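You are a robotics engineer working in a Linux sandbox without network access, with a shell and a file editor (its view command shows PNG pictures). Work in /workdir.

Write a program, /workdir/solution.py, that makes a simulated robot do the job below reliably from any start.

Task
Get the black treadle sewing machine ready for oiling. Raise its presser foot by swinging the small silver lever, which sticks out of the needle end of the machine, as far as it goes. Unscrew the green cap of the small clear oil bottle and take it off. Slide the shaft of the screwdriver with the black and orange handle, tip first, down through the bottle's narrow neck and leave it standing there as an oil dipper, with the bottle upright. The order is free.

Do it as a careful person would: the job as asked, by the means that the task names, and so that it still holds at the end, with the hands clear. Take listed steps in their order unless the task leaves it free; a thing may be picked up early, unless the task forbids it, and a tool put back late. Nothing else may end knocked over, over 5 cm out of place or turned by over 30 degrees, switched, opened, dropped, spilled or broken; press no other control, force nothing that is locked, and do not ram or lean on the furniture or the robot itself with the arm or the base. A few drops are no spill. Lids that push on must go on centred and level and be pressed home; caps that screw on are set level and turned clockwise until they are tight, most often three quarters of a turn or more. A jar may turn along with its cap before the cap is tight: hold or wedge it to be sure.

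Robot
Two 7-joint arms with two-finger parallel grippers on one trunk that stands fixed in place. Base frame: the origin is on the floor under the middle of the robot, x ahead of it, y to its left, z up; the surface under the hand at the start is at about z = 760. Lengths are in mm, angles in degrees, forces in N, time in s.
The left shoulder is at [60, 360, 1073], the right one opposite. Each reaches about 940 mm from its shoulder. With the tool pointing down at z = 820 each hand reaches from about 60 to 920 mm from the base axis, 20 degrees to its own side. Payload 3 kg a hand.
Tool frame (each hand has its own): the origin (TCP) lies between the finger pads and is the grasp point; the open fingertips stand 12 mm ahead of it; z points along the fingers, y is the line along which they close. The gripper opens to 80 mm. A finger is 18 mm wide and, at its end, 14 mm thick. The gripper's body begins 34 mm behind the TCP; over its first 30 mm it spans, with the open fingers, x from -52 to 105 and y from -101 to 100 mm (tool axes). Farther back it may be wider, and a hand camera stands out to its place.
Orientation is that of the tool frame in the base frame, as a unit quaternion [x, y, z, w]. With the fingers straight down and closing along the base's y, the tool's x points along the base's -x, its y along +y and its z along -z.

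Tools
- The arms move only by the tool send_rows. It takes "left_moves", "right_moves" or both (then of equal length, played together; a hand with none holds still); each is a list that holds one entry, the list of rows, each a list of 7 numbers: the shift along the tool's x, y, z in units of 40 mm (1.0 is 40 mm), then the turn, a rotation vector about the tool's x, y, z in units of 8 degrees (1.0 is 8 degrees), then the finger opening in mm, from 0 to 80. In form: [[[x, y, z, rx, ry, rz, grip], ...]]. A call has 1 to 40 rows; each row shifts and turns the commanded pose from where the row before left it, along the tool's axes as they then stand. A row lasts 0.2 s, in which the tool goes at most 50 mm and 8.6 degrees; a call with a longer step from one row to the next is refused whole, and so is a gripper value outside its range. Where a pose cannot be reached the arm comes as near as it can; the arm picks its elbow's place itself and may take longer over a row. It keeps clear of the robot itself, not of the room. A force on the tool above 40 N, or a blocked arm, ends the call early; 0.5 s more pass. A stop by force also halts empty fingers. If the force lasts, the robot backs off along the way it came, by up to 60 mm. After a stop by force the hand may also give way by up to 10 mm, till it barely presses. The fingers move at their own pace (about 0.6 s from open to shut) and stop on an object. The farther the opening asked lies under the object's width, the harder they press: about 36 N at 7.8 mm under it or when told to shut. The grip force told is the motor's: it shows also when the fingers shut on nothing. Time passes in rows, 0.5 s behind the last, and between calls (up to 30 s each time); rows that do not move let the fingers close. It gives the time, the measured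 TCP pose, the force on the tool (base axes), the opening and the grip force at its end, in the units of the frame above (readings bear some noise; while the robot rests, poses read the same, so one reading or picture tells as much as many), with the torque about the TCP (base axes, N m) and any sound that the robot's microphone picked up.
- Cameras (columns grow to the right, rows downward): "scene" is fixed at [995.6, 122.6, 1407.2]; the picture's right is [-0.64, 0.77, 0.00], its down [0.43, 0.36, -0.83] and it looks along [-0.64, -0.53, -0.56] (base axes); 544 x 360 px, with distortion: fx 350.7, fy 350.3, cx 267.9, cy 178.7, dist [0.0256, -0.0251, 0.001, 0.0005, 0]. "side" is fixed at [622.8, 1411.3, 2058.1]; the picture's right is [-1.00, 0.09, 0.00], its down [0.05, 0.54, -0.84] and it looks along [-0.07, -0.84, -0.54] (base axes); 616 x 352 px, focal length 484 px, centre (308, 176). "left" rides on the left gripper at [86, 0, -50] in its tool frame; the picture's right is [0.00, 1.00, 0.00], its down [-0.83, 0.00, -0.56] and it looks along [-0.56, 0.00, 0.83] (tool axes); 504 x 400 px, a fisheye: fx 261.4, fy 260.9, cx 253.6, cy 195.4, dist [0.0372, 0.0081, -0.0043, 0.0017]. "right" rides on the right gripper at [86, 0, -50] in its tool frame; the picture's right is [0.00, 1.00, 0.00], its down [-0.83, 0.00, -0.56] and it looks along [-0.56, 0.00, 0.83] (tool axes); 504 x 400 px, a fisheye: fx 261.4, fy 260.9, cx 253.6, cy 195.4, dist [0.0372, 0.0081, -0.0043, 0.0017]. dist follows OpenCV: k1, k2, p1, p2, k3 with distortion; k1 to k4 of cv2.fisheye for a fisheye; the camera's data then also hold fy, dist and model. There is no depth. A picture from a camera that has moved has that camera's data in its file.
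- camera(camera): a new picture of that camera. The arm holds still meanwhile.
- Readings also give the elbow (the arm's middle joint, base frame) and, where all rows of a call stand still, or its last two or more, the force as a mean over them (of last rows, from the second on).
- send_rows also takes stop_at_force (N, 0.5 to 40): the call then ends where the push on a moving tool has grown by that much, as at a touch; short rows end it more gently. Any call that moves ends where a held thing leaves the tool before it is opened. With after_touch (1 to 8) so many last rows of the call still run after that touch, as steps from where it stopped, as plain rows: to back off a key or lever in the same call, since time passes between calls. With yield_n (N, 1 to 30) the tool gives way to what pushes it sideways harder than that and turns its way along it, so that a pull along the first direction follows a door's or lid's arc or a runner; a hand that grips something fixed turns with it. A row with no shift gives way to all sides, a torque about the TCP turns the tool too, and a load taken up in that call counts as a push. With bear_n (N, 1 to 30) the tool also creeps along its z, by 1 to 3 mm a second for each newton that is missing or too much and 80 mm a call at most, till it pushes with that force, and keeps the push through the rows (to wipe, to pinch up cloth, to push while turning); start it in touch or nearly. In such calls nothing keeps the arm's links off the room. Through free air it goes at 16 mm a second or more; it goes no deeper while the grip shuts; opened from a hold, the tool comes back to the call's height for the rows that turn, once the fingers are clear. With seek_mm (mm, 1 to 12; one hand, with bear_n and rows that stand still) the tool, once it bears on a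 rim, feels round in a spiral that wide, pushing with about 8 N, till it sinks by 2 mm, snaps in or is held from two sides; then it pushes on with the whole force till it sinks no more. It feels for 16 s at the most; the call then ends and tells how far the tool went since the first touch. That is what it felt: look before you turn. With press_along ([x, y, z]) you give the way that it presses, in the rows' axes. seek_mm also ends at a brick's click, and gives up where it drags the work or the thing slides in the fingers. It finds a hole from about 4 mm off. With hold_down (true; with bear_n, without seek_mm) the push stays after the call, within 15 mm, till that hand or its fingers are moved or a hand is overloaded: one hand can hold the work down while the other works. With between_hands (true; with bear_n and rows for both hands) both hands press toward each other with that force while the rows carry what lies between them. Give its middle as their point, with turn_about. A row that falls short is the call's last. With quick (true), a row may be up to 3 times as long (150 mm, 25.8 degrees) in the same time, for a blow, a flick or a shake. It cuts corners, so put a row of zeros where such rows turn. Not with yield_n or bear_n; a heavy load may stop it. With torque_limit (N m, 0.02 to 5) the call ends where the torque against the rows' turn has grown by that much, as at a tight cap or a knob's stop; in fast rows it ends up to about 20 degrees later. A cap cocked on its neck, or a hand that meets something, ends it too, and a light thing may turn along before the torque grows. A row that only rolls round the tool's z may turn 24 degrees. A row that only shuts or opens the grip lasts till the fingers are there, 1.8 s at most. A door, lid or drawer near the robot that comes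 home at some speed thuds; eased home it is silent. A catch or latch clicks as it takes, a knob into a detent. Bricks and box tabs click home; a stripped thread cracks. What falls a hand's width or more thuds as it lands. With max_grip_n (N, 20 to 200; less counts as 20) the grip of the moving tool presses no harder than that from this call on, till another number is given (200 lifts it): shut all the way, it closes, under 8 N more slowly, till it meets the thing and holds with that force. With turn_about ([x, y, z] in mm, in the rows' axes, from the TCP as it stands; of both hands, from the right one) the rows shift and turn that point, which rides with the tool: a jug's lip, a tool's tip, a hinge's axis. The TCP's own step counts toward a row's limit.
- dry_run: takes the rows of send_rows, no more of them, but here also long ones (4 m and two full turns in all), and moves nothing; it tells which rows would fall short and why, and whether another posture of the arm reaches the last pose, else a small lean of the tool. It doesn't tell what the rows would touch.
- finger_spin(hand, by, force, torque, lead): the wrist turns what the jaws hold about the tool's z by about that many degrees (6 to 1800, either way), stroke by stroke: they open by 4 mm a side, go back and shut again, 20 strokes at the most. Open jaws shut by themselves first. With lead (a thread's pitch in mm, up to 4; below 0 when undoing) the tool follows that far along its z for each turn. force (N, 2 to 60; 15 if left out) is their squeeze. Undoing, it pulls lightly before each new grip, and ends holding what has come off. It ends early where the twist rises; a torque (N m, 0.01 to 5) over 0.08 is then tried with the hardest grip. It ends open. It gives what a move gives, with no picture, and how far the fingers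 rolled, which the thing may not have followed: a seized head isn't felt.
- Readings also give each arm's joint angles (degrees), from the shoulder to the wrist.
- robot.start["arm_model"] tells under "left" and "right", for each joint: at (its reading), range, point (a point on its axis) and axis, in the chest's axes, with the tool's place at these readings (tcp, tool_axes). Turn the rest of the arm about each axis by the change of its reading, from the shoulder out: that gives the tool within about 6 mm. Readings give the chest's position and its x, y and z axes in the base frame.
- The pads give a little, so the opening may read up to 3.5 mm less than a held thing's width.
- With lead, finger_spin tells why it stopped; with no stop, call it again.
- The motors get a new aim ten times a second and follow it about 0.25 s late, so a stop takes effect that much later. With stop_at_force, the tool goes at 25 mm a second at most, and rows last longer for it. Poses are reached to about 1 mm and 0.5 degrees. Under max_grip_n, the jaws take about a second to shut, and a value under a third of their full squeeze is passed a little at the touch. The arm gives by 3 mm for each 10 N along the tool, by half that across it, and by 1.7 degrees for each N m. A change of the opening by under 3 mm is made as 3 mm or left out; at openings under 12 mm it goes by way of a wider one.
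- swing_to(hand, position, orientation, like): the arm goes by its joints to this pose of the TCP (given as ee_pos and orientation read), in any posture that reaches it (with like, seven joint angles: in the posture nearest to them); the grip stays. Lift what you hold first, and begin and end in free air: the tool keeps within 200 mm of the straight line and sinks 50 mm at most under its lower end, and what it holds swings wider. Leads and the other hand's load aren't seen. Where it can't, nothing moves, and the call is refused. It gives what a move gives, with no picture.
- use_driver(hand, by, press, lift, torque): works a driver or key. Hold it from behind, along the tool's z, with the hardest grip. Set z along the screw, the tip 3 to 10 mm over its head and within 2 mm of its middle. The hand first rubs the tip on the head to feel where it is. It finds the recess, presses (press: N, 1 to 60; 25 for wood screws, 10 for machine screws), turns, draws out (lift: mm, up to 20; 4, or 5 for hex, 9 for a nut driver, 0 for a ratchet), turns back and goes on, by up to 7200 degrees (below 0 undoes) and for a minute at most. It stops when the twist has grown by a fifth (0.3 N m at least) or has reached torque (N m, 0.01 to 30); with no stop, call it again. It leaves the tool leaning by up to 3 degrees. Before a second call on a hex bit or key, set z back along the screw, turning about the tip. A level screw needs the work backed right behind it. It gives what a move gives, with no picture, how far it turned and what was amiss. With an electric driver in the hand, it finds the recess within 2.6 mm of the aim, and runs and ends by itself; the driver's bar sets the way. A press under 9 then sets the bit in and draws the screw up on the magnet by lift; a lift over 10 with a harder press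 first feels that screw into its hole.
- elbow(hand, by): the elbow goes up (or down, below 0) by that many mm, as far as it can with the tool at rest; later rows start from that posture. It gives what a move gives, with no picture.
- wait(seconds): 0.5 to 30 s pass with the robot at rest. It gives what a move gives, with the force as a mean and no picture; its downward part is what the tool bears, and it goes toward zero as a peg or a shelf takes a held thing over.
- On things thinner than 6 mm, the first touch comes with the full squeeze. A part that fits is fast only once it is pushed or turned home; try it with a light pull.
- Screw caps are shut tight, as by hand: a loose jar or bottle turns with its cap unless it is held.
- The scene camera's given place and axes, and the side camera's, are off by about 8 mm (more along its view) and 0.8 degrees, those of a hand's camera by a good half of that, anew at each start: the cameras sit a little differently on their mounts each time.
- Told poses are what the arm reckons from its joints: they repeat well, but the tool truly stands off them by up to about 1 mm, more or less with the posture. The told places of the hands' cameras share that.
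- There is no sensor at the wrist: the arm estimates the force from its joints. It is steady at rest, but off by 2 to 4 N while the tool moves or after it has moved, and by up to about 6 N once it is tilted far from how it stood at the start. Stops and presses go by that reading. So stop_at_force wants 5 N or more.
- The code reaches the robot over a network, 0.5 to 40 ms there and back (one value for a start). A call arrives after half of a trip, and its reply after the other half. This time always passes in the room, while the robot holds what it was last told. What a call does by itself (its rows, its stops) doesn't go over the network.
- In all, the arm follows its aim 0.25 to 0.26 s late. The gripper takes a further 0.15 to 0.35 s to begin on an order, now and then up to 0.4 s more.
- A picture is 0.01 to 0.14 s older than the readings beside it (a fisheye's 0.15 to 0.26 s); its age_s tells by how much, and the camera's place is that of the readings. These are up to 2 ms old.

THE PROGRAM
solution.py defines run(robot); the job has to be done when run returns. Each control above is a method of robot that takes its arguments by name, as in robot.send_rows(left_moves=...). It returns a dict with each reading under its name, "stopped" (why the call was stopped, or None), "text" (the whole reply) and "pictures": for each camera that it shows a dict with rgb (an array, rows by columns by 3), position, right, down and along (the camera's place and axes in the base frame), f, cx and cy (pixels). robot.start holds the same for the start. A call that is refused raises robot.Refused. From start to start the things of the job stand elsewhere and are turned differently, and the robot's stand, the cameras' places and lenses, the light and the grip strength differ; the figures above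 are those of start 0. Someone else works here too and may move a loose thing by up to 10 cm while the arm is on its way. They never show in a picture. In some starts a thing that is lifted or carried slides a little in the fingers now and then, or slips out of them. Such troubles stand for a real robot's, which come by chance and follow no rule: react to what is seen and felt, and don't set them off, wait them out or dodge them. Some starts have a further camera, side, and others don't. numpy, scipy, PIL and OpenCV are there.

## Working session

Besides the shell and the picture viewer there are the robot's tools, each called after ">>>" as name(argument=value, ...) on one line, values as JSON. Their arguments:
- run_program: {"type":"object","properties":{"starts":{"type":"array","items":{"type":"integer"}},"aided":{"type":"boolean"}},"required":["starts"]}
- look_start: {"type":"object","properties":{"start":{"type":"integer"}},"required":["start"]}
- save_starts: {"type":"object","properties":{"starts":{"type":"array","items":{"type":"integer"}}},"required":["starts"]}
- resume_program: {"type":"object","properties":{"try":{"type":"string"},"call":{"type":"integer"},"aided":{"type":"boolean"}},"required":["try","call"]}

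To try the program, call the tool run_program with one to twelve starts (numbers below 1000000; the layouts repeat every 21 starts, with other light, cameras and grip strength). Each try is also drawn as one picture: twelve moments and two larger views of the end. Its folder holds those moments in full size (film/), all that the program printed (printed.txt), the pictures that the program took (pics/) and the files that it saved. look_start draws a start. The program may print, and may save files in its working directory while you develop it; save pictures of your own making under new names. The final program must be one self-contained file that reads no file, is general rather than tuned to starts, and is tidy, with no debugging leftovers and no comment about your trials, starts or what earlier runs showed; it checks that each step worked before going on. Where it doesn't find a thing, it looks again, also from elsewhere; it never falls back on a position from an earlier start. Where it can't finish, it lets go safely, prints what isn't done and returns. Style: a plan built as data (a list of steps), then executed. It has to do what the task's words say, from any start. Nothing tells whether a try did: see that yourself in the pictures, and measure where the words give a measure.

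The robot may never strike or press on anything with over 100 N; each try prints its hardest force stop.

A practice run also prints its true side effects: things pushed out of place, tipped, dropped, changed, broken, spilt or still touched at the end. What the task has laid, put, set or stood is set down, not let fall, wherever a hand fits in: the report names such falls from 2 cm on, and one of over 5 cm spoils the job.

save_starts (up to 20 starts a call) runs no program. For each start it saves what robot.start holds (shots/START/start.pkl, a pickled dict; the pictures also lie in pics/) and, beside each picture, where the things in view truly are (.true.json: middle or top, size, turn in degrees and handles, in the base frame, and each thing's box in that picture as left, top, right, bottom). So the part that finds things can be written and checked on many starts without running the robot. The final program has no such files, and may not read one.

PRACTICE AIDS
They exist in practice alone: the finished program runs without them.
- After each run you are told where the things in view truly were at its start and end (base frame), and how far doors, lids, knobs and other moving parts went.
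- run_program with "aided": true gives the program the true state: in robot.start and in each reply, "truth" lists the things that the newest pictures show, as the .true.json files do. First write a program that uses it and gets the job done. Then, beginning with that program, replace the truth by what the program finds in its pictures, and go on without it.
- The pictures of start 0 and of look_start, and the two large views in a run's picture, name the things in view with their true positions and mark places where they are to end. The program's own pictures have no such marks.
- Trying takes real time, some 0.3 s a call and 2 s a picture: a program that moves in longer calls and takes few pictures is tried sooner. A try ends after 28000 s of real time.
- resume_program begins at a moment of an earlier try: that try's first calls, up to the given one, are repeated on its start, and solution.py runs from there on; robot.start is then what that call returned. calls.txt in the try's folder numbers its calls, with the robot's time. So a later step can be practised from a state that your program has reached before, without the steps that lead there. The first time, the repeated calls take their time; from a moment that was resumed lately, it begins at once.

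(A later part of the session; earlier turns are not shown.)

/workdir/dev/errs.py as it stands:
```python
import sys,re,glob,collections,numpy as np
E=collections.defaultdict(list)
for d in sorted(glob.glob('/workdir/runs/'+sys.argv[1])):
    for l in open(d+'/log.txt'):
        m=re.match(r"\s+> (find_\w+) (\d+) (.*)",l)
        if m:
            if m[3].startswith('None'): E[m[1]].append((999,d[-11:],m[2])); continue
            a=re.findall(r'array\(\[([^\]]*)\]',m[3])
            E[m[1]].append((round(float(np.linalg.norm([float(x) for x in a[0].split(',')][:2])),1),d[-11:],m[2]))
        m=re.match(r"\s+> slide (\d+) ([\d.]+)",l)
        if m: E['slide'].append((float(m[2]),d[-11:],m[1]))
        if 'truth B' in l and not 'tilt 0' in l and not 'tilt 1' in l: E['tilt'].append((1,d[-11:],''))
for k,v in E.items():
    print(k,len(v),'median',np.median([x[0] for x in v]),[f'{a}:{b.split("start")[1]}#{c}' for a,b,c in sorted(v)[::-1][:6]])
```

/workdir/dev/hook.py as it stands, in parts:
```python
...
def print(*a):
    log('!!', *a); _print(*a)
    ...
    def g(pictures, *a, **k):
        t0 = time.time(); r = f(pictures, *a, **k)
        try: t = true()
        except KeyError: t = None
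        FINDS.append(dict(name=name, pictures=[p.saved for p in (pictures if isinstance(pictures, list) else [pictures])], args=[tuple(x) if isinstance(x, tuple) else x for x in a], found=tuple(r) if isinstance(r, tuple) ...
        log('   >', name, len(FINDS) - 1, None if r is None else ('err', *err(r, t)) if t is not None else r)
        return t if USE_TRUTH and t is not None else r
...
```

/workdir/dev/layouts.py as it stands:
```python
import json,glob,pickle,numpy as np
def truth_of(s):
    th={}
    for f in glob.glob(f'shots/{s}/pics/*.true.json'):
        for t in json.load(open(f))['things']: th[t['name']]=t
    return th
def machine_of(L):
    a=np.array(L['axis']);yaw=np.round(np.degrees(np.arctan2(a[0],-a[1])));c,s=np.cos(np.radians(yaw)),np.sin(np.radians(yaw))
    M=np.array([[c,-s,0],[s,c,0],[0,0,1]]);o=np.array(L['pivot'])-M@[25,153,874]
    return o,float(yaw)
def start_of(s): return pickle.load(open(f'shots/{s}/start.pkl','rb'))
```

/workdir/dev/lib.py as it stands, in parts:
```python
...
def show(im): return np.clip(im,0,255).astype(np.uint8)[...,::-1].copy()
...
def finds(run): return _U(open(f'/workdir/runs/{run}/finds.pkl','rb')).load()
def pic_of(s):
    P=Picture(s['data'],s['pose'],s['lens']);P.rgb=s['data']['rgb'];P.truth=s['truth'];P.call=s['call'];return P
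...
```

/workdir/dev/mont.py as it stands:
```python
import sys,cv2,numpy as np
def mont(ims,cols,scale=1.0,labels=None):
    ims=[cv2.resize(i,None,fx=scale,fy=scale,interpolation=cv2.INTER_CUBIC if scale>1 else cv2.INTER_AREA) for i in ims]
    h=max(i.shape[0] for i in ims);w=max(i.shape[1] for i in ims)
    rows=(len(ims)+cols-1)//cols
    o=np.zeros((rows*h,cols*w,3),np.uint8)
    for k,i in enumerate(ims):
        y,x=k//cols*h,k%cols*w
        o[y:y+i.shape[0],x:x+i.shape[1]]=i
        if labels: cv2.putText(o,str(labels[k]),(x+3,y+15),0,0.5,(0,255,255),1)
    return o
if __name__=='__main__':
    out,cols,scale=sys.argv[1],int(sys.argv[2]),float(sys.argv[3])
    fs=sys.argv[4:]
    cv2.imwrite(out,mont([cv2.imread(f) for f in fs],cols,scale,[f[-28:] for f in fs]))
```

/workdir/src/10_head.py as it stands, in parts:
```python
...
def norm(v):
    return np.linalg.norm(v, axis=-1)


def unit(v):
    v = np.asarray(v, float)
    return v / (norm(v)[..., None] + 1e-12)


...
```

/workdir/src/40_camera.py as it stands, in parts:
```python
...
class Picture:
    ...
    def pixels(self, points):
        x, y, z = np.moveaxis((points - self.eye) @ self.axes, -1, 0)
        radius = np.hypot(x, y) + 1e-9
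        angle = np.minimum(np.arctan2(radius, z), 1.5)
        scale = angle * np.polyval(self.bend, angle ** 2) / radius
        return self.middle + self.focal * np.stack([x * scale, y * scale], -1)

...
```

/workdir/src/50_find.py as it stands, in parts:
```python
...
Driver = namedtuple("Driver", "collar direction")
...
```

```bash
cd /workdir; cat src/50_find.py; cat dev/lib.py
```

```text
# ---------------------------------------------------------------------------------------------
# The things of the job, and how they are found
# ---------------------------------------------------------------------------------------------

# The machine's frame: its origin on the floor under the bed, its yaw.
Machine = namedtuple("Machine", "origin yaw")
# The screwdriver: where the shaft leaves the handle, and the direction of the tip.
Driver = namedtuple("Driver", "collar direction")

BED_LEVEL = 762.5
BED_FRONT, BED_BACK, BED_WHEEL_END, BED_NEEDLE_END = -93.5, 82.0, -193.0, 182.5
BED_ROWS = (-79.5, 68.9)                    # two rows of gold diamonds run along the bed
BED_DIAMONDS = np.linspace(-176.8, 165.2, 30)
NEEDLE_PLATE, NEEDLE_PLATE_RADIUS = np.array([-4.3, 119.4, BED_LEVEL]), 30.2

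BOTTLE_RADIUS, MOUTH_RADIUS, OIL_LEVEL, NECK_LEVEL = 25.0, 10.0, 815.0, 910.0
BOTTLE_WALLS = [((25, 8), (25, 96)), ((24, 101), (13.5, 131))]    # radius and height of their ends
CAP_RADIUS, CAP_HEIGHT, CAP_ON_NECK = 17.0, 13.5, 901.0

SHAFT = 102.0
DRIVER_LEVEL, DRIVER_SLOPE = 771.0, 0.07    # of its axis at the collar, when it lies on the table
# Rings round the screwdriver's axis: how far from the collar, radius, and rounding of their edge.
BUTT_END, COLLAR_END = (-94.5, 16.0, 11.0), (-6.0, 13.0, 6.0)
BUTT_SEAM, COLLAR_SEAM = (-90.5, 15.0, 0.0), (-25.3, 11.5, 0.0)
ORANGE_RINGS = [(-21, 11.9, 0), (-14, 12.4, 0)]
BLACK_RINGS = [(-80, 15.6, 0), (-68, 15.6, 0), (-56, 15.6, 0), (-44, 14.9, 0), (-34, 13.2, 0)]
TIP_RINGS = [(along, 2.8, 0) for along in (90, 93, 96)]

CIRCLE = heading(np.arange(5, 360, 10.0))


def in_base(machine, points):
    return machine.origin + np.asarray(points, float) @ turn(UP, machine.yaw).T


def table_lattice(machine, step, level):
    x, y = (np.arange(low - 30, high, step) for low, high in TABLE_TOP)
    return in_base(machine, list(product(x, y, [level])))


def bed_outline(reach):
    front, back, wheel, needle, z = BED_FRONT, BED_BACK, BED_WHEEL_END, BED_NEEDLE_END, BED_LEVEL
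    return [edges("light", [((front, wheel + 20, z), (front, -50, z), -X),
                            ((front, 50, z), (front, needle - 20, z), -X)], 22, reach),
            edges("light", [((front + 20, needle, z), (back - 30, needle, z), Y),
                            ((front + 20, wheel, z), (back - 90, wheel, z), -Y)], 14, reach)]


def bed_pattern():
    diamonds = np.array(list(product(BED_ROWS, BED_DIAMONDS[14:], [BED_LEVEL]))
                        + list(product(BED_ROWS[:1], BED_DIAMONDS[:12], [BED_LEVEL])))
    twice = np.tile(diamonds, (2, 1))
    sides = np.repeat([[1.0], [-1.0]], len(diamonds), axis=0)
    plate = Part("light", *(NEEDLE_PLATE + CIRCLE * (NEEDLE_PLATE_RADIUS + way) for way in (-3, 3)))
    return [Part("gold", twice, twice + sides * X * 7),
            Part("light", twice, twice + sides * Y * 5.9), plate, plate, *bed_outline(4)]


def machine_score(pictures, pattern):
    def score(places):
        origins, frames = places * [1, 1, 0], about_z(np.radians(places[:, 2]))
        return sum(picture.match(pattern, origins, frames) for picture in pictures)
    return score


def find_machine(pictures, guess=None):
    """The machine, by its black bed with the gold diamonds, or None. A guess asks for a near view."""
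    if guess is None:
        places = lattice((20, 20, 8), (25, 45, 10)) + [750, 0, 0]
        marks = rated(machine_score(pictures, bed_outline(16)), places)
        seeds = []
        for place in places[np.argsort(-marks)[:300]]:
            if all(np.abs(place - seed).max() > 30 for seed in seeds):
                seeds.append(place)
        for reach in (9, 5):
            outline = machine_score(pictures, bed_outline(reach))
            seeds = [search(outline, seed, np.multiply((0.8, 0.8, 0.3), reach), (3, 3, 3), 2)[0]
                     for seed in seeds[:6]]
    else:
        seeds = [[*guess.origin[:2], guess.yaw]]
    pattern = bed_pattern()
    score = machine_score(pictures, pattern)
    place = max((search(score, seed, (3, 2.5, 0.8), (6, 8, 4)) for seed in seeds),
                key=lambda fit: fit[1])[0]
    rows_seen = max(machine_score([picture], pattern[:1])(place[None])[0] for picture in pictures)
    clear = rows_seen > (0.12 if guess is None else 0.25)
    return Machine(at_height(place, 0), place[2]) if clear else None


def drum_outline(radius, height, reach):
    """Points inside and outside the outline of an upright cylinder that is seen from above."""
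    upward = -np.sign(CIRCLE[:, :1]) * UP
    return [CIRCLE * (radius + way) + upward * (height / 2 + way) + UP * height / 2
            for way in (-reach, reach)]


def find_upright(pictures, pattern, places, least):
    """The best of the places for the foot of a round upright thing, made exact, or None."""
    def score(reach, pictures=pictures):
        return lambda feet: sum(picture.match_round(pattern(reach), feet, UP) for picture in pictures)

    if not len(places):
        return None
    foot = places[rated(score(5), places).argmax()]
    foot = search(score(1.5), foot, (1.5, 1.5, 0), (5, 5, 0))[0]
    return foot if max(score(3, [picture])(foot[None])[0] for picture in pictures) > least else None


def find_cap(pictures, machine, level=CAP_ON_NECK):
    """The middle of the green cap's lower rim, if it is at that level, or None."""
    def pattern(reach):
        return [Part("green", *drum_outline(CAP_RADIUS, CAP_HEIGHT, reach))]

    places = table_lattice(machine, 7, level)
    green = [picture.sample("green", places[None] + UP * 8)[0] > 0.4 for picture in pictures]
    return find_upright(pictures, pattern, places[np.any(green, 0)], 0.6)


def find_open_bottle(pictures, places):
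    """The foot of the clear bottle, by its dull oil and its outline, near one of the places."""
    def pattern(reach):
        oil = drum_outline(BOTTLE_RADIUS - 1.5, OIL_LEVEL - TABLE, reach)[::-1]
        walls = [((0, side * r0, z0), (0, side * r1, z1), Y)
                 for side in (1, -1) for (r0, z0), (r1, z1) in BOTTLE_WALLS]
        return [Part("light", *oil), Part("gold", *oil),
                edges("light", walls, 6, reach)._replace(unsigned=True)]

    return find_upright(pictures, pattern, places, 0.25)


def find_neck(picture, foot):
    """The mouth of the bottle near where it should be, seen from above as a dark disc; or None."""
    def score(reach):
        pattern = [Part("light", CIRCLE * (MOUTH_RADIUS + reach), CIRCLE * (MOUTH_RADIUS - reach))]
        return lambda places: picture.match(pattern, places, np.tile(np.eye(3), (len(places), 1, 1)))

    place, mark = search(score(2), at_height(foot, NECK_LEVEL), (1.5, 1.5, 0), (12, 12, 0), 2)
    return search(score(0.6), place, (0.5, 0.5, 0), (4, 4, 0), 3)[0] if mark > 0.6 else None


def driver_pattern(picture, driver, reach):
    """The screwdriver as seen from there: orange outline, seams, black outline, shaft and tip."""
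    eye = picture.eye - driver.collar
    eye = X * norm(np.cross(eye, driver.direction)) + UP * (eye @ driver.direction)

    def edge(rings, angles, seam=0):
        """Points on the rings, and the way outward; an angle of 90 is toward the tip."""
        along, radius, rounding, angle = np.array([(*ring, a) for ring in rings for a in angles]).T
        view = eye - np.outer(along, UP)
        ahead, (cos, sin, _) = unit(np.cross(view, Y)), heading(angle).T
        outward = np.outer(cos, Y) + ahead * sin[:, None]
        normal = unit(outward + view * (radius / norm(view) ** 2)[:, None])
        radial = np.column_stack([sin, cos, 0 * sin]) if seam else unit(normal * [1, 1, 0])
        points = (np.outer(along, UP) + radial * (radius - rounding)[:, None]
                  + normal * rounding[:, None])
        return np.array([points, ahead * seam if seam else outward])

    def part(layer, inside, *edges, unsigned=False):
        points, outward = np.concatenate(edges, 1)
        step = outward * reach * inside
        return Part(layer, points - step, points + step, unsigned)

    return [part("orange", 1, edge([BUTT_END], range(180, 361, 30)), edge(ORANGE_RINGS, (0, 180)),
                 edge([COLLAR_END], range(0, 181, 30))),
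            part("orange", 1, edge([BUTT_SEAM], (35, 55, 125, 145), 1),
                 edge([COLLAR_SEAM], (40, 65, 90, 115, 140), -1)),
            part("light", -1, edge(BLACK_RINGS, (0, 180)), edge(TIP_RINGS, (0, 180)),
                 edge([(SHAFT - 2, 2, 2)], (90,)))]


def fit_driver(pictures, drivers, seed, rounds, cost=0.0):
    """The screwdriver that fits the pictures best, and its mark in the picture that fits best.

    `drivers` turns parameters into screwdrivers, and `cost` is that of their distance from zero.
    Each round has a reach, the steps of the parameters and their counts.
    """
    def single(place):
        return Driver(*(part[0] for part in drivers(np.array([place], float))))

    def marks(places, reach):
        return np.array([picture.match_round(driver_pattern(picture, single(seed), reach),
                                             *drivers(places)) for picture in pictures])

    for reach, steps, counts in rounds:
        seed = search(lambda places: marks(places, reach).sum(0) - cost * norm(places),
                      seed, steps, counts, 3)[0]
    return single(seed), marks(seed[None], 3).max()


def find_lying_driver(pictures, machine):
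    """The screwdriver lying on the table, found from the orange collar of its handle; or None."""
    def drivers(places):
        directions = unit(heading(places[:, 2]) - UP * DRIVER_SLOPE)
        return Driver(places * [1, 1, 0] + UP * DRIVER_LEVEL + directions * 13, directions)

    spots = table_lattice(machine, 7, DRIVER_LEVEL)
    spots = spots[np.any([picture.sample("orange", spots[None])[0] > 1 for picture in pictures], 0)]
    if not len(spots):
        return None
    seeds = []
    for yaw in range(0, 360, 6):
        places, near = spots * [1, 1, 0] + UP * yaw, Driver(spots.mean(0), heading(yaw))
        marks = sum(picture.match_round(driver_pattern(picture, near, 6), *drivers(places))
                    for picture in pictures)
        seeds.append((marks.max(), *places[marks.argmax()]))
    rounds = [(4, (3, 3, 2), (3, 3, 3)), (2, (1, 1, 0.7), (3, 3, 3))]
    driver, mark = max((fit_driver(pictures, drivers, max(seeds[k:k + 10])[1:], rounds)
                        for k in range(0, 60, 10)), key=lambda fit: fit[1])
    return driver if mark > 0.52 else None


def held_driver(grip, pose):
    return Driver(pose[0] + pose[1] @ grip.collar, pose[1] @ grip.direction)


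def grip_of(driver, pose):
    return Driver((driver.collar - pose[0]) @ pose[1], driver.direction @ pose[1])


def centred(grip):
    """A grip once the fingers have closed, which brings the screwdriver into their middle."""
    return Driver(grip.collar * [1, 0, 1], unit(grip.direction * [1, 0, 1]))


def shows_driver(picture, guess, least):
    """Whether a picture from close by shows the screwdriver this clearly where it should be."""
    def drivers(slides):
        return Driver(guess.collar + slides * guess.direction, guess.direction + 0 * slides)

    seen, mark = fit_driver([picture], drivers, [0.0], [(4, [2], [30])], 0.002)
    return mark > least and norm(seen.collar - guess.collar) < 15


def slide_between(before, after, grip):
    """By how much the ends of the handle's orange parts differ in two pictures of its holder."""
    along, across = np.arange(-140, 30, 0.5)[:, None, None], np.arange(-8, 9, 2)[:, None]
    points = grip.collar + along * grip.direction + across * Y
    first, second = ((picture.sample("orange", picture.pose[0] + points @ picture.pose[1].T) > 0.7
                      ).sum(1) > 2 for picture in (before, after))
    return 0.5 * np.count_nonzero(first != second)


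def find_held_driver(picture, guess, across):
    """The screwdriver between fingers that close along `across`, seen from the side; or None."""
    sideways = np.cross(across, guess.direction)

    def drivers(slides):
        """Slides: of the handle along its axis, and of its two ends across that."""
        collars = guess.collar + slides[:, :1] * guess.direction + slides[:, 1:2] * sideways
        tilts = slides[:, 1:2] - slides[:, 2:]
        return Driver(collars, unit(guess.direction * 100 + tilts * sideways))

    rounds = [(4, [2.5] * 3, (9, 8, 8)), (2, [1] * 3, (3, 3, 4)), (1.2, [0.5] * 3, (2, 3, 3))]
    driver, mark = fit_driver([picture], drivers, np.zeros(3), rounds, 0.002)
    return driver if mark > 0.35 else None


def find_dipper(pictures, foot):
    """The screwdriver, if it stands in the bottle with its handle on the neck; else None."""
    def drivers(places):
        """Places: of the collar from the middle of the neck, and of the tip from under that."""
        leans = np.column_stack([places[:, 3:], np.full(len(places), -SHAFT)])
        return Driver(at_height(foot, NECK_LEVEL) + places[:, :3], unit(leans))

    rounds = [(3, (4, 4, 3, 8, 8), (2, 2, 1, 3, 3))]
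    driver, mark = fit_driver(pictures, drivers, np.zeros(5), rounds)
    return driver if mark > 0.48 else None

import sys,glob,time,os,pickle,json
sys.path.insert(0,'/workdir/dev')
from layouts import *
from mont import mont
for f in sorted(glob.glob('/workdir/src/*.py')): exec(compile(open(f).read(),f,'exec'))
np.set_printoptions(precision=1,suppress=True,linewidth=170)
def pose_in(st,h): return np.array(st[h+'_ee_pos']),Rotation.from_quat(st[h+'_orientation']).as_matrix()
def show(im): return np.clip(im,0,255).astype(np.uint8)[...,::-1].copy()
def start_pics(s):
    L=pickle.load(open('/workdir/dev/lens.pkl','rb'));st=start_of(s)
    return [Picture(st['pictures'][h],pose_in(st,h),L[s,h]) for h in ('left','right')]
def wrap(a): return (a+180)%360-180
def old_pic(f,lens=None):
    c=json.load(open(f[:-4]+'.json'));c['rgb']=cv2.imread(f)[...,::-1].copy()
    A=np.column_stack([c['right'],c['down'],c['along']]);R=A@(LENS[1]@turn(UP,90)).T;R=Rotation.from_matrix(R).as_matrix();pose=(np.array(c['position'])-R@LENS[0],R)
    if lens is None: lens=find_lens([Picture(c,pose,LENS)],80.2)
    P=Picture(c,pose,lens);P.rgb=c['rgb'];P.lens=lens;return P
def flat(P,m,o,ex,ey,nx,ny,S=3,step=20):
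    g=np.stack(np.meshgrid(np.arange(0,nx,1/S),np.arange(0,ny,1/S)),-1);pts=np.array(o,float)+g[...,:1]*np.array(ex)+g[...,1:]*np.array(ey)
    im=show(cv2.remap(P.rgb,P.pixels(in_base(m,pts)).astype(np.float32),None,cv2.INTER_CUBIC)*1.25)
    for ax,(e,n) in enumerate(((ex,nx),(ey,ny))):
        k=np.abs(e).argmax()
        for t in range(n):
            v=o[k]+t*e[k]
            if v%step==0:
                a,b=((t*S,0),(t*S,ny*S)) if ax==0 else ((0,t*S),(nx*S,t*S));ov=im.copy();cv2.line(ov,a,b,(0,255,0));im=cv2.addWeighted(im,.7,ov,.3,0);cv2.putText(im,str(int(v)),(a[0]+1,a[1]+10),0,.35,(0,255,255))
    return im

def lerr(l): return np.append(l[0]-LENS[0],twist(LENS[1],l[1])[2]) if l else None
class _U(pickle.Unpickler):
    def find_class(s,m,n):
        return globals()[n] if n in ('Driver','Machine') else super().find_class(m,n)
def finds(run): return _U(open(f'/workdir/runs/{run}/finds.pkl','rb')).load()
def pic_of(s):
    P=Picture(s['data'],s['pose'],s['lens']);P.rgb=s['data']['rgb'];P.truth=s['truth'];P.call=s['call'];return P
def strip(P,d,S=4,draw=True):
    """picture resampled in the plane of the axis that faces the camera"""
    across=unit(np.cross(d.direction,P.eye-d.collar))
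    g=np.stack(np.meshgrid(np.arange(-115,115,1/S),np.arange(-26,26,1/S)),-1);pts=d.collar+g[...,:1]*d.direction+g[...,1:]*across
    im=show(cv2.remap(P.rgb,P.pixels(pts).astype(np.float32),None,cv2.INTER_CUBIC)*1.2)
    if draw:
        for a in range(-110,111,10): cv2.line(im,((a+115)*S,0),((a+115)*S,10 if a%50 else 22),(0,255,0))
        for b in range(-20,21,5): cv2.line(im,(0,(b+26)*S),(10 if b else 25,(b+26)*S),(0,255,0))
        for z,r in list(zip(*HANDLE_ORANGE))+list(zip(*HANDLE_BLACK))+[(z,SHAFT_RADIUS) for z in (10,50,90,SHAFT)]:
            for sg in (-1,1): cv2.circle(im,(int((z+115)*S),int((26+sg*r)*S)),1,(255,255,0),-1)
    return im
def tdriver(T,z=0):
    D=T['D'];c=np.array(D['centre'],float);h=np.array(D['handles'][0],float)
    if c[2]<800: return Driver(at_height(c,DRIVER_LEVEL),unit(at_height(unit(c-h),0)-UP*DRIVER_SLOPE))
    c=c+z*3.9;return Driver(c,unit(c-h))
def tmachine(T):
    L=T['L'];a=L['axis'];yaw=float(np.round(np.degrees(np.arctan2(a[0],-a[1]))))
    return Machine(at_height(np.array(L['pivot'])-turn(UP,yaw)@[25,153,874],0),yaw)
def merr(r,t): return None if r is None else np.append(((in_base(r,[25,153,0])-in_base(t,[25,153,0]))@turn(UP,t.yaw))[:2],r.yaw-t.yaw)
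def all_finds(name,pat='0[1-9][0-9]_start*'):
    for d in sorted(glob.glob('/workdir/runs/'+pat)):
        if int(os.path.basename(d)[:3])<16 or not os.path.exists(d+'/finds.pkl'): continue
        for k,f in enumerate(finds(os.path.basename(d))):
            if f['name']==name: yield os.path.basename(d),k,f
def dataset(starts=True):
    """(label, picture, truth dict, tool z of holder or 0)"""
    out=[]
    for x in _U(open('/workdir/dev/set.pkl','rb')).load():
        P=pic_of(x['s']);out.append((f"{x['run'][4:]}:{x['k']}:{x['name'][5:9]}",P,x['s']['truth']))
    if starts:
        SH={'hair oil bottle':'B','hair oil cap':'C','cross screwdriver':'D','treadle machine foot lever':'L'}
        for s in range(40):
            T={SH.get(k,k):v for k,v in truth_of(s).items()};st=start_of(s)
            for h,P in zip(('left','right'),start_pics(s)):
                P.rgb=st['pictures'][h]['rgb'];out.append((f'S{s}{h[0]}',P,T))
    return out
def tip_of(d): return d.collar+d.direction*SHAFT
```

```bash
cd /workdir; cut -c1-170 runs/022_start41/log.txt | awk '/== pick up the screwdriver/{f=1} f{print}' | grep -v ' swing ' | head -120; python3 dev/errs.py '02[12]*'
```

```text
== pick up the screwdriver
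   travel the screwdriver 9 best 91
72 130.0 R1106 l send_ 2  [744.7 366.7 885.4] w 80.0 F [-1.   1.9 -0.5]   
74 131.1 R1114 l camer   [744.7 366.7 885.3] w 80.0 F [-0.9  1.8 -0.4]   
   > find_lying_driver 10 ('err', array([-1.1,  1.5, -0.9]), 'tip', array([-0.2,  2.7, -0.9]))
75 132.7 R1124 l send_ 4  [743.7 370.2 811.3] w 48.0 F [ 0.9  1.4 -1. ]   
77 133.7 R1132 l camer   [743.4 370.7 810.8] w 48.0 F [ 1.1  0.6 -1.4]   
   > shows 11 True 0.27 [0.6]
78 135.7 R1144 l send_ 7 9 [743.3 370.9 775.6] w 48.0 F [-1.1  1.5  0.7]   
79 137.7 R1159 l send_ 2  [743.2 370.9 775.7] w 32.4 F [-1.3  1.4  0.6]   
81 138.7 R1170 l camer   [743.2 370.9 775.7] w 32.4 F [-1.1  1.4  0.6]   
   > shows 12 True 0 [0.4]
82 140.1 R1182 l send_ 4  [743.4 370.5 815.6] w 32.4 F [ 1.9  1.5 -4. ]   
      truth D [706.0, 400.0, 815.0] yaw 141.0 tilt 0  [[750.0, 365.0, 815.0]]
== stand the screwdriver in the bottle
   travel the bottle's neck 3 best 117
83 148.6 R1249 l send_ 23  [ 613.4  189.7 1081.7] w 32.4 F [ 3.1 -0.9 -3.6]   
      truth D [612.0, 192.0, 1034.0] yaw 114.0 tilt 86  [[614.0, 188.0, 1090.0]]
87 152.8 R1285 r camer   [ 477.5  137.1 1026.6] w 79.8 F [ 0.6 -3.8  0.2]   
   > find_open_bottle 13 ('err', array([6.3, 1.6, 0. ]))
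89 153.9 R1296 l camer   [ 613.2  189.3 1081.7] w 32.4 F [ 2.6 -1.  -3.3]   
   > slide 14 4.0 [-0.9 -0.5 -1. ] [-0.8 -1.6 -3.1]
   > find_held_driver 15 ('err', array([ 1.1, -2.2,  1.3]), 'tip', array([  6.3, -17.4,   2.1]))
90 154.9 R1304 l send_ 2  [ 614.1  186.6 1080.5] w 32.4 F [ 3.5  0.3 -1.8]   
      truth D [612.0, 192.0, 1033.0] yaw 110.0 tilt 82  [[615.0, 184.0, 1088.0]]
91 155.8 R1311 l send_ 2  [ 614.1  186.3 1068.9] w 32.4 F [ 3.6 -0.6 -0.5]   
      truth D [612.0, 192.0, 1021.0] yaw 110.0 tilt 82  [[615.0, 184.0, 1077.0]]
92 157.8 R1327 l send_ 8 7 [ 614.5  186.5 1060.2] w 32.4 F [ 4.4 -1.6 -0.2]  stopped in row 7 (left hand): the force on the tool changed by as much as was asked; the c 
      truth D [612.0, 192.0, 1012.0] yaw 109.0 tilt 82  [[615.0, 184.0, 1068.0]]
93 158.9 R1337 l send_ 3  [ 614.3  185.8 1080.5] w 32.4 F [ 3.1 -0.6 -3.2]   
      truth D [612.0, 192.0, 1033.0] yaw 109.0 tilt 82  [[615.0, 184.0, 1089.0]]
95 160.0 R1347 r camer   [ 477.5  137.2 1026.7] w 79.8 F [ 0.2 -3.6 -0.1]   
   > find_open_bottle 16 ('err', array([6.1, 1.6, 0. ]))
97 161.0 R1358 l camer   [ 614.2  185.7 1080.4] w 32.4 F [ 3.1 -0.6 -3.2]   
   > slide 17 2.0 [-0.6 -0.5 -2.4] [  0.3  -1.5 -12.4]
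   > find_held_driver 18 ('err', array([ 1.6, -4. ,  0.5]), 'tip', array([  8. , -24.5,   0.7]))
98 162.3 R1367 l send_ 3  [ 615.   183.6 1079.4] w 32.4 F [ 2.   0.3 -2.8]   
      truth D [612.0, 194.0, 1032.0] yaw 107.0 tilt 76  [[616.0, 181.0, 1087.0]]
99 163.2 R1375 l send_ 2  [ 614.5  182.4 1067.1] w 32.4 F [ 3.7  0.1 -1. ]   
      truth D [611.0, 193.0, 1020.0] yaw 107.0 tilt 76  [[616.0, 179.0, 1075.0]]
100 165.3 R1393 l send_ 8 7 [ 614.9  182.5 1051.3] w 32.4 F [ 3.9 -0.4 -0.1]   
      truth D [612.0, 193.0, 1004.0] yaw 107.0 tilt 76  [[616.0, 179.0, 1059.0]]
101 169.2 R1426 l send_ 17 8 [614.7 183.3 967. ] w 32.4 F [ 3.3 -0.9  0.3]   
      truth B [619.0, 179.0, 837.0] yaw 167.0 tilt 7  
      truth D [612.0, 195.0, 920.0] yaw 106.0 tilt 75  [[616.0, 180.0, 975.0]]
102 172.8 R1456 l send_ 15 7 [615.2 182.4 946.1] w 32.4 F [ 4.3 -0.4 -1.3]   
      truth B [620.0, 176.0, 838.0] yaw 167.0 tilt 10  
      truth D [612.0, 194.0, 899.0] yaw 106.0 tilt 75  [[616.0, 179.0, 954.0]]
103 176.1 R1482 l send_ 14  [ 614.7  183.3 1079.8] w 32.4 F [ 3.1 -0.4 -3.7]   
      truth B [615.0, 189.0, 835.0] yaw 166.0 tilt 0  
      truth D [611.0, 197.0, 1034.0] yaw 105.0 tilt 73  [[616.0, 180.0, 1088.0]]
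!! stand the screwdriver in the bottle: the screwdriver did not go into the neck
== put the screwdriver down again
   travel a place for the screwdriver 35 best 73
106 186.2 R1563 l send_ 25  [706.5 372.1 806. ] w 32.4 F [ 1.   0.5 -2.8]   
      truth D [670.0, 402.0, 817.0] yaw 141.0 tilt 13  [[713.0, 367.0, 804.0]]
107 187.3 R1572 l send_ 3  [706.  371.5 780.6] w 32.4 F [-0.1  1.3 -1.4]   
      truth D [670.0, 401.0, 791.0] yaw 141.0 tilt 12  [[712.0, 366.0, 778.0]]
108 188.6 R1583 l send_ 9 7 [706.3 372.2 780. ] w 32.4 F [ 0.   1.6 -0.5]  stopped in row 4 (left hand): the force on the tool changed by as much as was asked; the c 
109 189.8 R1594 l send_ 2  [706.4 372.1 779.9] w 48.4 F [ 0.   1.2 -0.6]   
      truth D [666.0, 407.0, 775.0] yaw 136.0 tilt 0  [[707.0, 368.0, 775.0]]
110 191.3 R1607 l send_ 5  [716.5 364.  839. ] w 48.4 F [ 0.3  2.  -2.7]   
== look into the neck
   travel a good view 800 best 80
115 197.0 R1660 l camer   [620.1 150.  964.6] w 48.4 F [ 2.2  2.5 -3. ]   
117 198.1 R1671 l camer   [620.1 149.9 964.5] w 48.4 F [ 2.2  2.6 -3. ]   
119 199.1 R1686 l camer   [620.1 149.9 964.5] w 48.4 F [ 2.2  2.7 -3.1]   
   > find_neck 19 ('err', array([-0.7,  2.8,  0. ]))
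   > find_neck 20 ('err', array([-0.7,  2.7,  0. ]))
   > find_neck 21 ('err', array([-0.7,  2.7,  0. ]))
== pick up the screwdriver
   travel the screwdriver 10 best 96
122 204.4 R1731 l send_ 2  [723.2 358.7 883.8] w 80.0 F [ 0.5  0.7 -1.3]   
124 205.4 R1742 l camer   [723.2 358.7 883.9] w 80.0 F [ 0.6  0.7 -1.4]   
   > find_lying_driver 22 ('err', array([-0.6,  1.3, -0.9]), 'tip', array([ 0.5,  2.4, -0.9]))
125 207.0 R1757 l send_ 4  [705.8 368.7 810.5] w 48.0 F [ 0.1  1.2 -1.9]   
127 208.0 R1768 l camer   [705.3 368.9 810.2] w 48.0 F [ 0.2  1.5 -1.9]   
   > shows 23 True 0.27 [0.6]
128 210.0 R1784 l send_ 7 9 [701.1 372.9 775.6] w 48.0 F [0.4 2.3 0.9]   
129 211.8 R1798 l send_ 2  [701.3 372.9 775.5] w 32.6 F [0.5 2.4 0.8]   
131 212.8 R1806 l camer   [701.3 372.9 775.5] w 32.6 F [0.5 2.5 0.8]   
   > shows 24 True 0 [0.4]
132 214.2 R1816 l send_ 4  [703.7 370.6 815.3] w 32.6 F [ 0.2  0.9 -4.3]   
      truth D [669.0, 405.0, 815.0] yaw 136.0 tilt 0  [[709.0, 365.0, 815.0]]
== stand the screwdriver in the bottle
   travel the bottle's neck 5 best 115
133 225.8 R1897 l send_ 23  [ 613.8  194.  1082.7] w 32.6 F [ 4.  -0.3 -4.1]   
      truth D [615.0, 197.0, 1034.0] yaw 77.0 tilt 86  [[614.0, 193.0, 1090.0]]
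137 231.1 R1935 r camer   [ 468.6  191.4 1027.3] w 79.8 F [ 0.6 -1.7 -1.6]   
   > find_open_bottle 25 ('err', array([ 5.4, -0.9,  0. ]))
139 232.1 R1945 l camer   [ 614.2  193.4 1082.7] w 32.6 F [ 2.4 -1.8 -4.8]   
   > slide 26 3.5 [-0.8  0.1 -0.9] [-0.7 -0.1 -1.2]
   > find_held_driver 27 ('err', array([-0.1, -0.1,  2.1]), 'tip', array([0.1, 0. , 2.1]))
140 232.9 R1951 l send_ 1  [ 614.4  193.7 1080.5] w 32.6 F [ 2.9 -2.  -4.5]   
      truth D [615.0, 196.0, 1032.0] yaw 77.0 tilt 86  [[614.0, 192.0, 1088.0]]
141 233.8 R1958 l send_ 2  [ 614.2  193.3 1068.8] w 32.6 F [ 1.7 -1.4 -2.8]   
      truth D [615.0, 196.0, 1020.0] yaw 77.0 tilt 87  [[614.0, 192.0, 1076.0]]
142 236.0 R1973 l send_ 8 7 [ 614.4  193.3 1053.3] w 32.6 F [ 0.6 -1.4 -1.8]   
      truth D [615.0, 196.0, 1004.0] yaw 77.0 tilt 87  [[614.0, 192.0, 1061.0]]
143 239.9 R2003 l send_ 17 8 [614.5 193.  969.1] w 32.6 F [ 2.6 -2.  -2. ]   
      truth D [615.0, 195.0, 920.0] yaw 77.0 tilt 87  [[614.0, 192.0, 976.0]]
144 242.4 R2024 l send_ 15 7 [614.8 192.4 958.6] w 32.6 F [ 2.6 -1.  -1.4]  stopped in row 10 (left hand): the force on the tool changed by as much as was asked; the  
      truth D [615.0, 195.0, 910.0] yaw 76.0 tilt 87  [[614.0, 191.0, 966.0]]
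146 243.4 R2034 r camer   [ 468.6  191.5 1027.3] w 79.8 F [ 0.5 -1.7 -1.7]   
   > find_open_bottle 28 ('err', array([ 7.7, -1.7,  0. ]))
147 245.0 R2046 l send_ 2  [614.7 192.4 958.6] w 80.0 F [ 2.2 -0.9 -1.5]   
      truth D [615.0, 195.0, 910.0] yaw 104.0 tilt 80  [[618.0, 184.0, 965.0]]
148 246.8 R2056 l send_ 6  [632.3 261.9 959.1] w 80.0 F [ 1.8 -2.8 -2.5]   
150 247.8 R2064 l camer   [632.3 261.6 959. ] w 80.0 F [ 2.1 -2.5 -1.6]   
152 248.9 R2073 r camer   [ 468.6  191.4 1027.3] w 79.8 F [ 0.7 -1.7 -1.7]   
   > find_dipper 29 ('err', array([ 1.2, -0.6, -1.3]), 'tip', array([ 4.5,  0. , -1.4]))
== clear the hands
!! The machine is ready for oiling.
find_machine 48 median 2.6 ['10.1:30#0', '5.9:34#0', '5.8:55#0', '5.7:27#4', '5.6:27#0', '4.8:26#0']
find_cap 100 median 2.7 ['999:40#6', '9.4:36#5', '8.1:43#1', '8.1:25#5', '7.9:34#1', '7.7:45#5']
find_lying_driver 108 median 3.5 ['999:55#10', '999:39#90', '999:39#88', '999:39#86', '999:39#84', '999:39#82']
find_neck 102 median 1.7 ['6.4:39#93', '6.1:39#91', '5.5:39#38', '5.2:39#66', '5.2:39#37', '4.8:39#39']
find_open_bottle 52 median 3.3499999999999996 ['7.9:55#23', '7.9:41#28', '7.4:32#22', '7.3:27#23', '6.6:55#20', '6.6:39#95']
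slide 24 median 2.5 ['30.0:34#14', '14.0:40#13', '10.5:38#14', '10.5:26#13', '5.5:33#15', '5.0:27#21']
find_held_driver 24 median 1.5 ['7.5:22#17', '4.3:41#18', '3.6:55#22', '3.6:25#14', '3.4:26#14', '3.1:34#15']
find_dipper 61 median 999.0 ['999:54#14', '999:39#89', '999:39#87', '999:39#85', '999:39#83', '999:39#81']
tilt 174 median 1.0 ['1:41#', '1:39#', '1:39#', '1:39#', '1:39#', '1:39#']
```

```bash
cd /workdir; cat > dev/t50.py <<'EOF'
from lib import *
F=finds('022_start41')
ims=[]
for k in (15,18,27):
    f=F[k];print(f.keys(),f['name'])
    s=f['pics'][0] if 'pics' in f else None
    print({a:(type(b)) for a,b in f.items()})
    break
EOF
cd dev && python3 t50.py; cat hook.py
```

```text
dict_keys(['name', 'pictures', 'args', 'found', 'truth']) find_held_driver
{'name': <class 'str'>, 'pictures': <class 'list'>, 'args': <class 'list'>, 'found': <class 'tuple'>, 'truth': <class 'dict'>}


# ======== development hook ========
import pickle, time
np.set_printoptions(precision=1, suppress=True, linewidth=200)
USE_TRUTH = __TRUTH__
_print = print
_LOG = open('log.txt', 'w')
def log(*a):
    _print(*a, file=_LOG, flush=True)
def print(*a):
    log('!!', *a); _print(*a)
TRUTH, SHOTS, FINDS = {}, [], []
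SHORT = {'hair oil bottle': 'B', 'hair oil cap': 'C', 'cross screwdriver': 'D', 'treadle machine foot lever': 'L'}
def _truth(reply):
    for t in reply.get('truth') or []:
        k = SHORT.get(t['name'], t['name'])
        if k == 'thread cop' or 'centre' not in t: continue
        old = TRUTH.get(k); TRUTH[k] = t
        if (old is None and len(k) == 1) or (old is not None and (norm(np.subtract(old['centre'], t['centre'])) > 1.5 or old.get('tilt') != t.get('tilt'))):
            log('      truth', k, t['centre'], 'yaw', t.get('yaw'), 'tilt', t.get('tilt'), t.get('now', ''), t.get('handles', '') if k == 'D' else '')
_call = Arm.call
N = [0]; T0 = time.time(); HELD = {}
def call(self, control, **a):
    try:
        return _call(self, control, **a)
    finally:
        r = self.readings; N[0] += 1
        g = {k: v for k, v in a.items() if k in ('stop_at_force', 'by')}
        rows = a.get(self.name + '_moves')
        if self.holds == 'screwdriver': HELD['z'] = self.pose[1][:, 2]
        if control != 'wait':
            log(N[0], f"{r['clock']:.1f}", f"R{time.time() - T0:.0f}", self.name[0], control[:5], len(rows[0]) if rows else '', g.get('stop_at_force', ''), self.pose[0], 'w', self.width, 'F', np.array(r[self.name + '_wrist_force']),
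                'dq %.0f' % np.abs(self.posture - a['like']).max() if 'like' in a else '', (r.get('stopped') or '')[:90] if control != 'camera' else '', ' '.join(l for l in r.get('text', '').split('\n') if 'heard' in l.lower()))
        _truth(r); r.pop('truth', None); r.pop('stopped', None)
Arm.call = call
_init = Picture.__init__
def init(self, data, pose, lens):
    _init(self, data, pose, lens); self.saved = dict(data=dict(data), pose=pose, lens=lens, truth=dict(TRUTH), call=N[0])
Picture.__init__ = init
def true_driver():
    D = TRUTH['D']; c = np.array(D['centre'], float); h = np.array(D['handles'][0], float)
    if c[2] < 800: return Driver(at_height(c, DRIVER_LEVEL), unit(at_height(unit(c - h), 0) - UP * DRIVER_SLOPE))
    c = c + HELD.get('z', 0) * 3.9
    return Driver(c, unit(c - h))
def true_machine():
    L = TRUTH['L']; a = L['axis']; yaw = float(np.round(np.degrees(np.arctan2(a[0], -a[1]))))
    return Machine(at_height(np.array(L['pivot']) - turn(UP, yaw) @ [25, 153, 874], 0), yaw)
def wrap_finder(name, true, err):
    f = globals()[name]
    def g(pictures, *a, **k):
        t0 = time.time(); r = f(pictures, *a, **k)
        try: t = true()
        except KeyError: t = None
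        FINDS.append(dict(name=name, pictures=[p.saved for p in (pictures if isinstance(pictures, list) else [pictures])], args=[tuple(x) if isinstance(x, tuple) else x for x in a], found=tuple(r) if isinstance(r, tuple) else r, truth=dict(TRUTH)))
        log('   >', name, len(FINDS) - 1, None if r is None else ('err', *err(r, t)) if t is not None else r)
        return t if USE_TRUTH and t is not None else r
    globals()[name] = g
wrap_finder('find_machine', true_machine, lambda r, t: (((in_base(r, [25, 153, 0]) - in_base(t, [25, 153, 0])) @ turn(UP, t.yaw))[:2], round(float(r.yaw - t.yaw), 1)))
wrap_finder('find_cap', lambda: np.array(TRUTH['C']['centre']) - UP * 7, lambda r, t: (r - t,))
wrap_finder('find_open_bottle', lambda: at_height(TRUTH['B']['centre'], TABLE), lambda r, t: (r - t,))
wrap_finder('find_neck', lambda: at_height(TRUTH['B']['centre'], NECK_LEVEL), lambda r, t: (r - t,))
for _n in ('find_lying_driver', 'find_held_driver', 'find_dipper'):
    wrap_finder(_n, true_driver, lambda r, t: (r.collar - t.collar, 'tip', r.collar + r.direction * 102 - t.collar - t.direction * 102))
_slide = slide_between
def slide_between(before, after, grip):
    r = _slide(before, after, grip)
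    FINDS.append(dict(name='slide', pictures=[before.saved, after.saved], args=[tuple(grip)], found=r, truth=dict(TRUTH)))
    try: t = grip_of(true_driver(), after.pose); e = (t.collar - grip.collar, t.collar + t.direction * 102 - grip.collar - grip.direction * 102)
    except KeyError: e = ()
    log('   > slide', len(FINDS) - 1, r, *e)
    return r
_shows = shows_driver
def shows_driver(picture, guess, least):
    r = _shows(picture, guess, least)
    FINDS.append(dict(name='shows2', pictures=[picture.saved], args=[tuple(guess), least], found=r, truth=dict(TRUTH)))
    log('   > shows', len(FINDS) - 1, r, least, [t for t in (0.1, 0.2, 0.3, 0.4, 0.5, 0.6) if _shows(picture, guess, t)][-1:])
    return r
_travel = Job.travel
def travel(job, choices, purpose):
    log('   travel', purpose, len(choices), 'best', int(max([c.merit for c in choices], default=0)))
    return _travel(job, choices, purpose)
Job.travel = travel
def _named(step):
    def action(job):
        log('==', step.name); step.action(job)
    return step._replace(action=action)
PLAN = [_named(step) for step in PLAN]
_run = run
def run(robot):
    _truth(robot.start)
    try: _run(robot)
    finally: pickle.dump(FINDS, open('finds.pkl', 'wb'))
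```

```bash
cd /workdir; cat > dev/t50.py <<'EOF'
from lib import *
F=finds('022_start41')
ims=[]
for k in (15,18,27):
    f=F[k];P=pic_of(f['pictures'][0]);g=Driver(*f['args'][0]);r=Driver(*f['found'])
    im=show(P.rgb*1.1)
    c=P.pixels(g.collar[None])[0].astype(int)
    S=4
    x0,y0=max(c[0]-70,0),max(c[1]-70,0)
    pad=cv2.copyMakeBorder(im,110,110,110,110,0)
    crop=cv2.resize(pad[c[1]:c[1]+220,c[0]:c[0]+220],None,fx=2.5,fy=2.5,interpolation=cv2.INTER_CUBIC)
    a=crop.copy()
    for d,col in ((g,(0,255,0)),(r,(0,0,255))):
        for t in (-100,-50,0,50,102):
            q=(P.pixels((d.collar+d.direction*t)[None])[0]-c+110)*2.5
            cv2.circle(a,tuple(q.astype(int)),2,col,-1)
    ims.append(np.vstack([crop,a]))
    print(k,'eye dist',norm(P.eye-g.collar),'view dir',unit(g.collar-P.eye),'across',f['args'][1])
cv2.imwrite('/workdir/view/h41.png',np.hstack(ims))
EOF
cd dev && python3 t50.py
```

```text
15 eye dist 247.49568413411222 view dir [0.9 0.3 0.1] across [ 1.   0.3 -0. ]
18 eye dist 247.33230426800515 view dir [0.9 0.3 0.1] across [ 1.   0.3 -0. ]
27 eye dist 247.43205436869374 view dir [ 1.  -0.   0.1] across [ 1.  -0.3  0. ]
```

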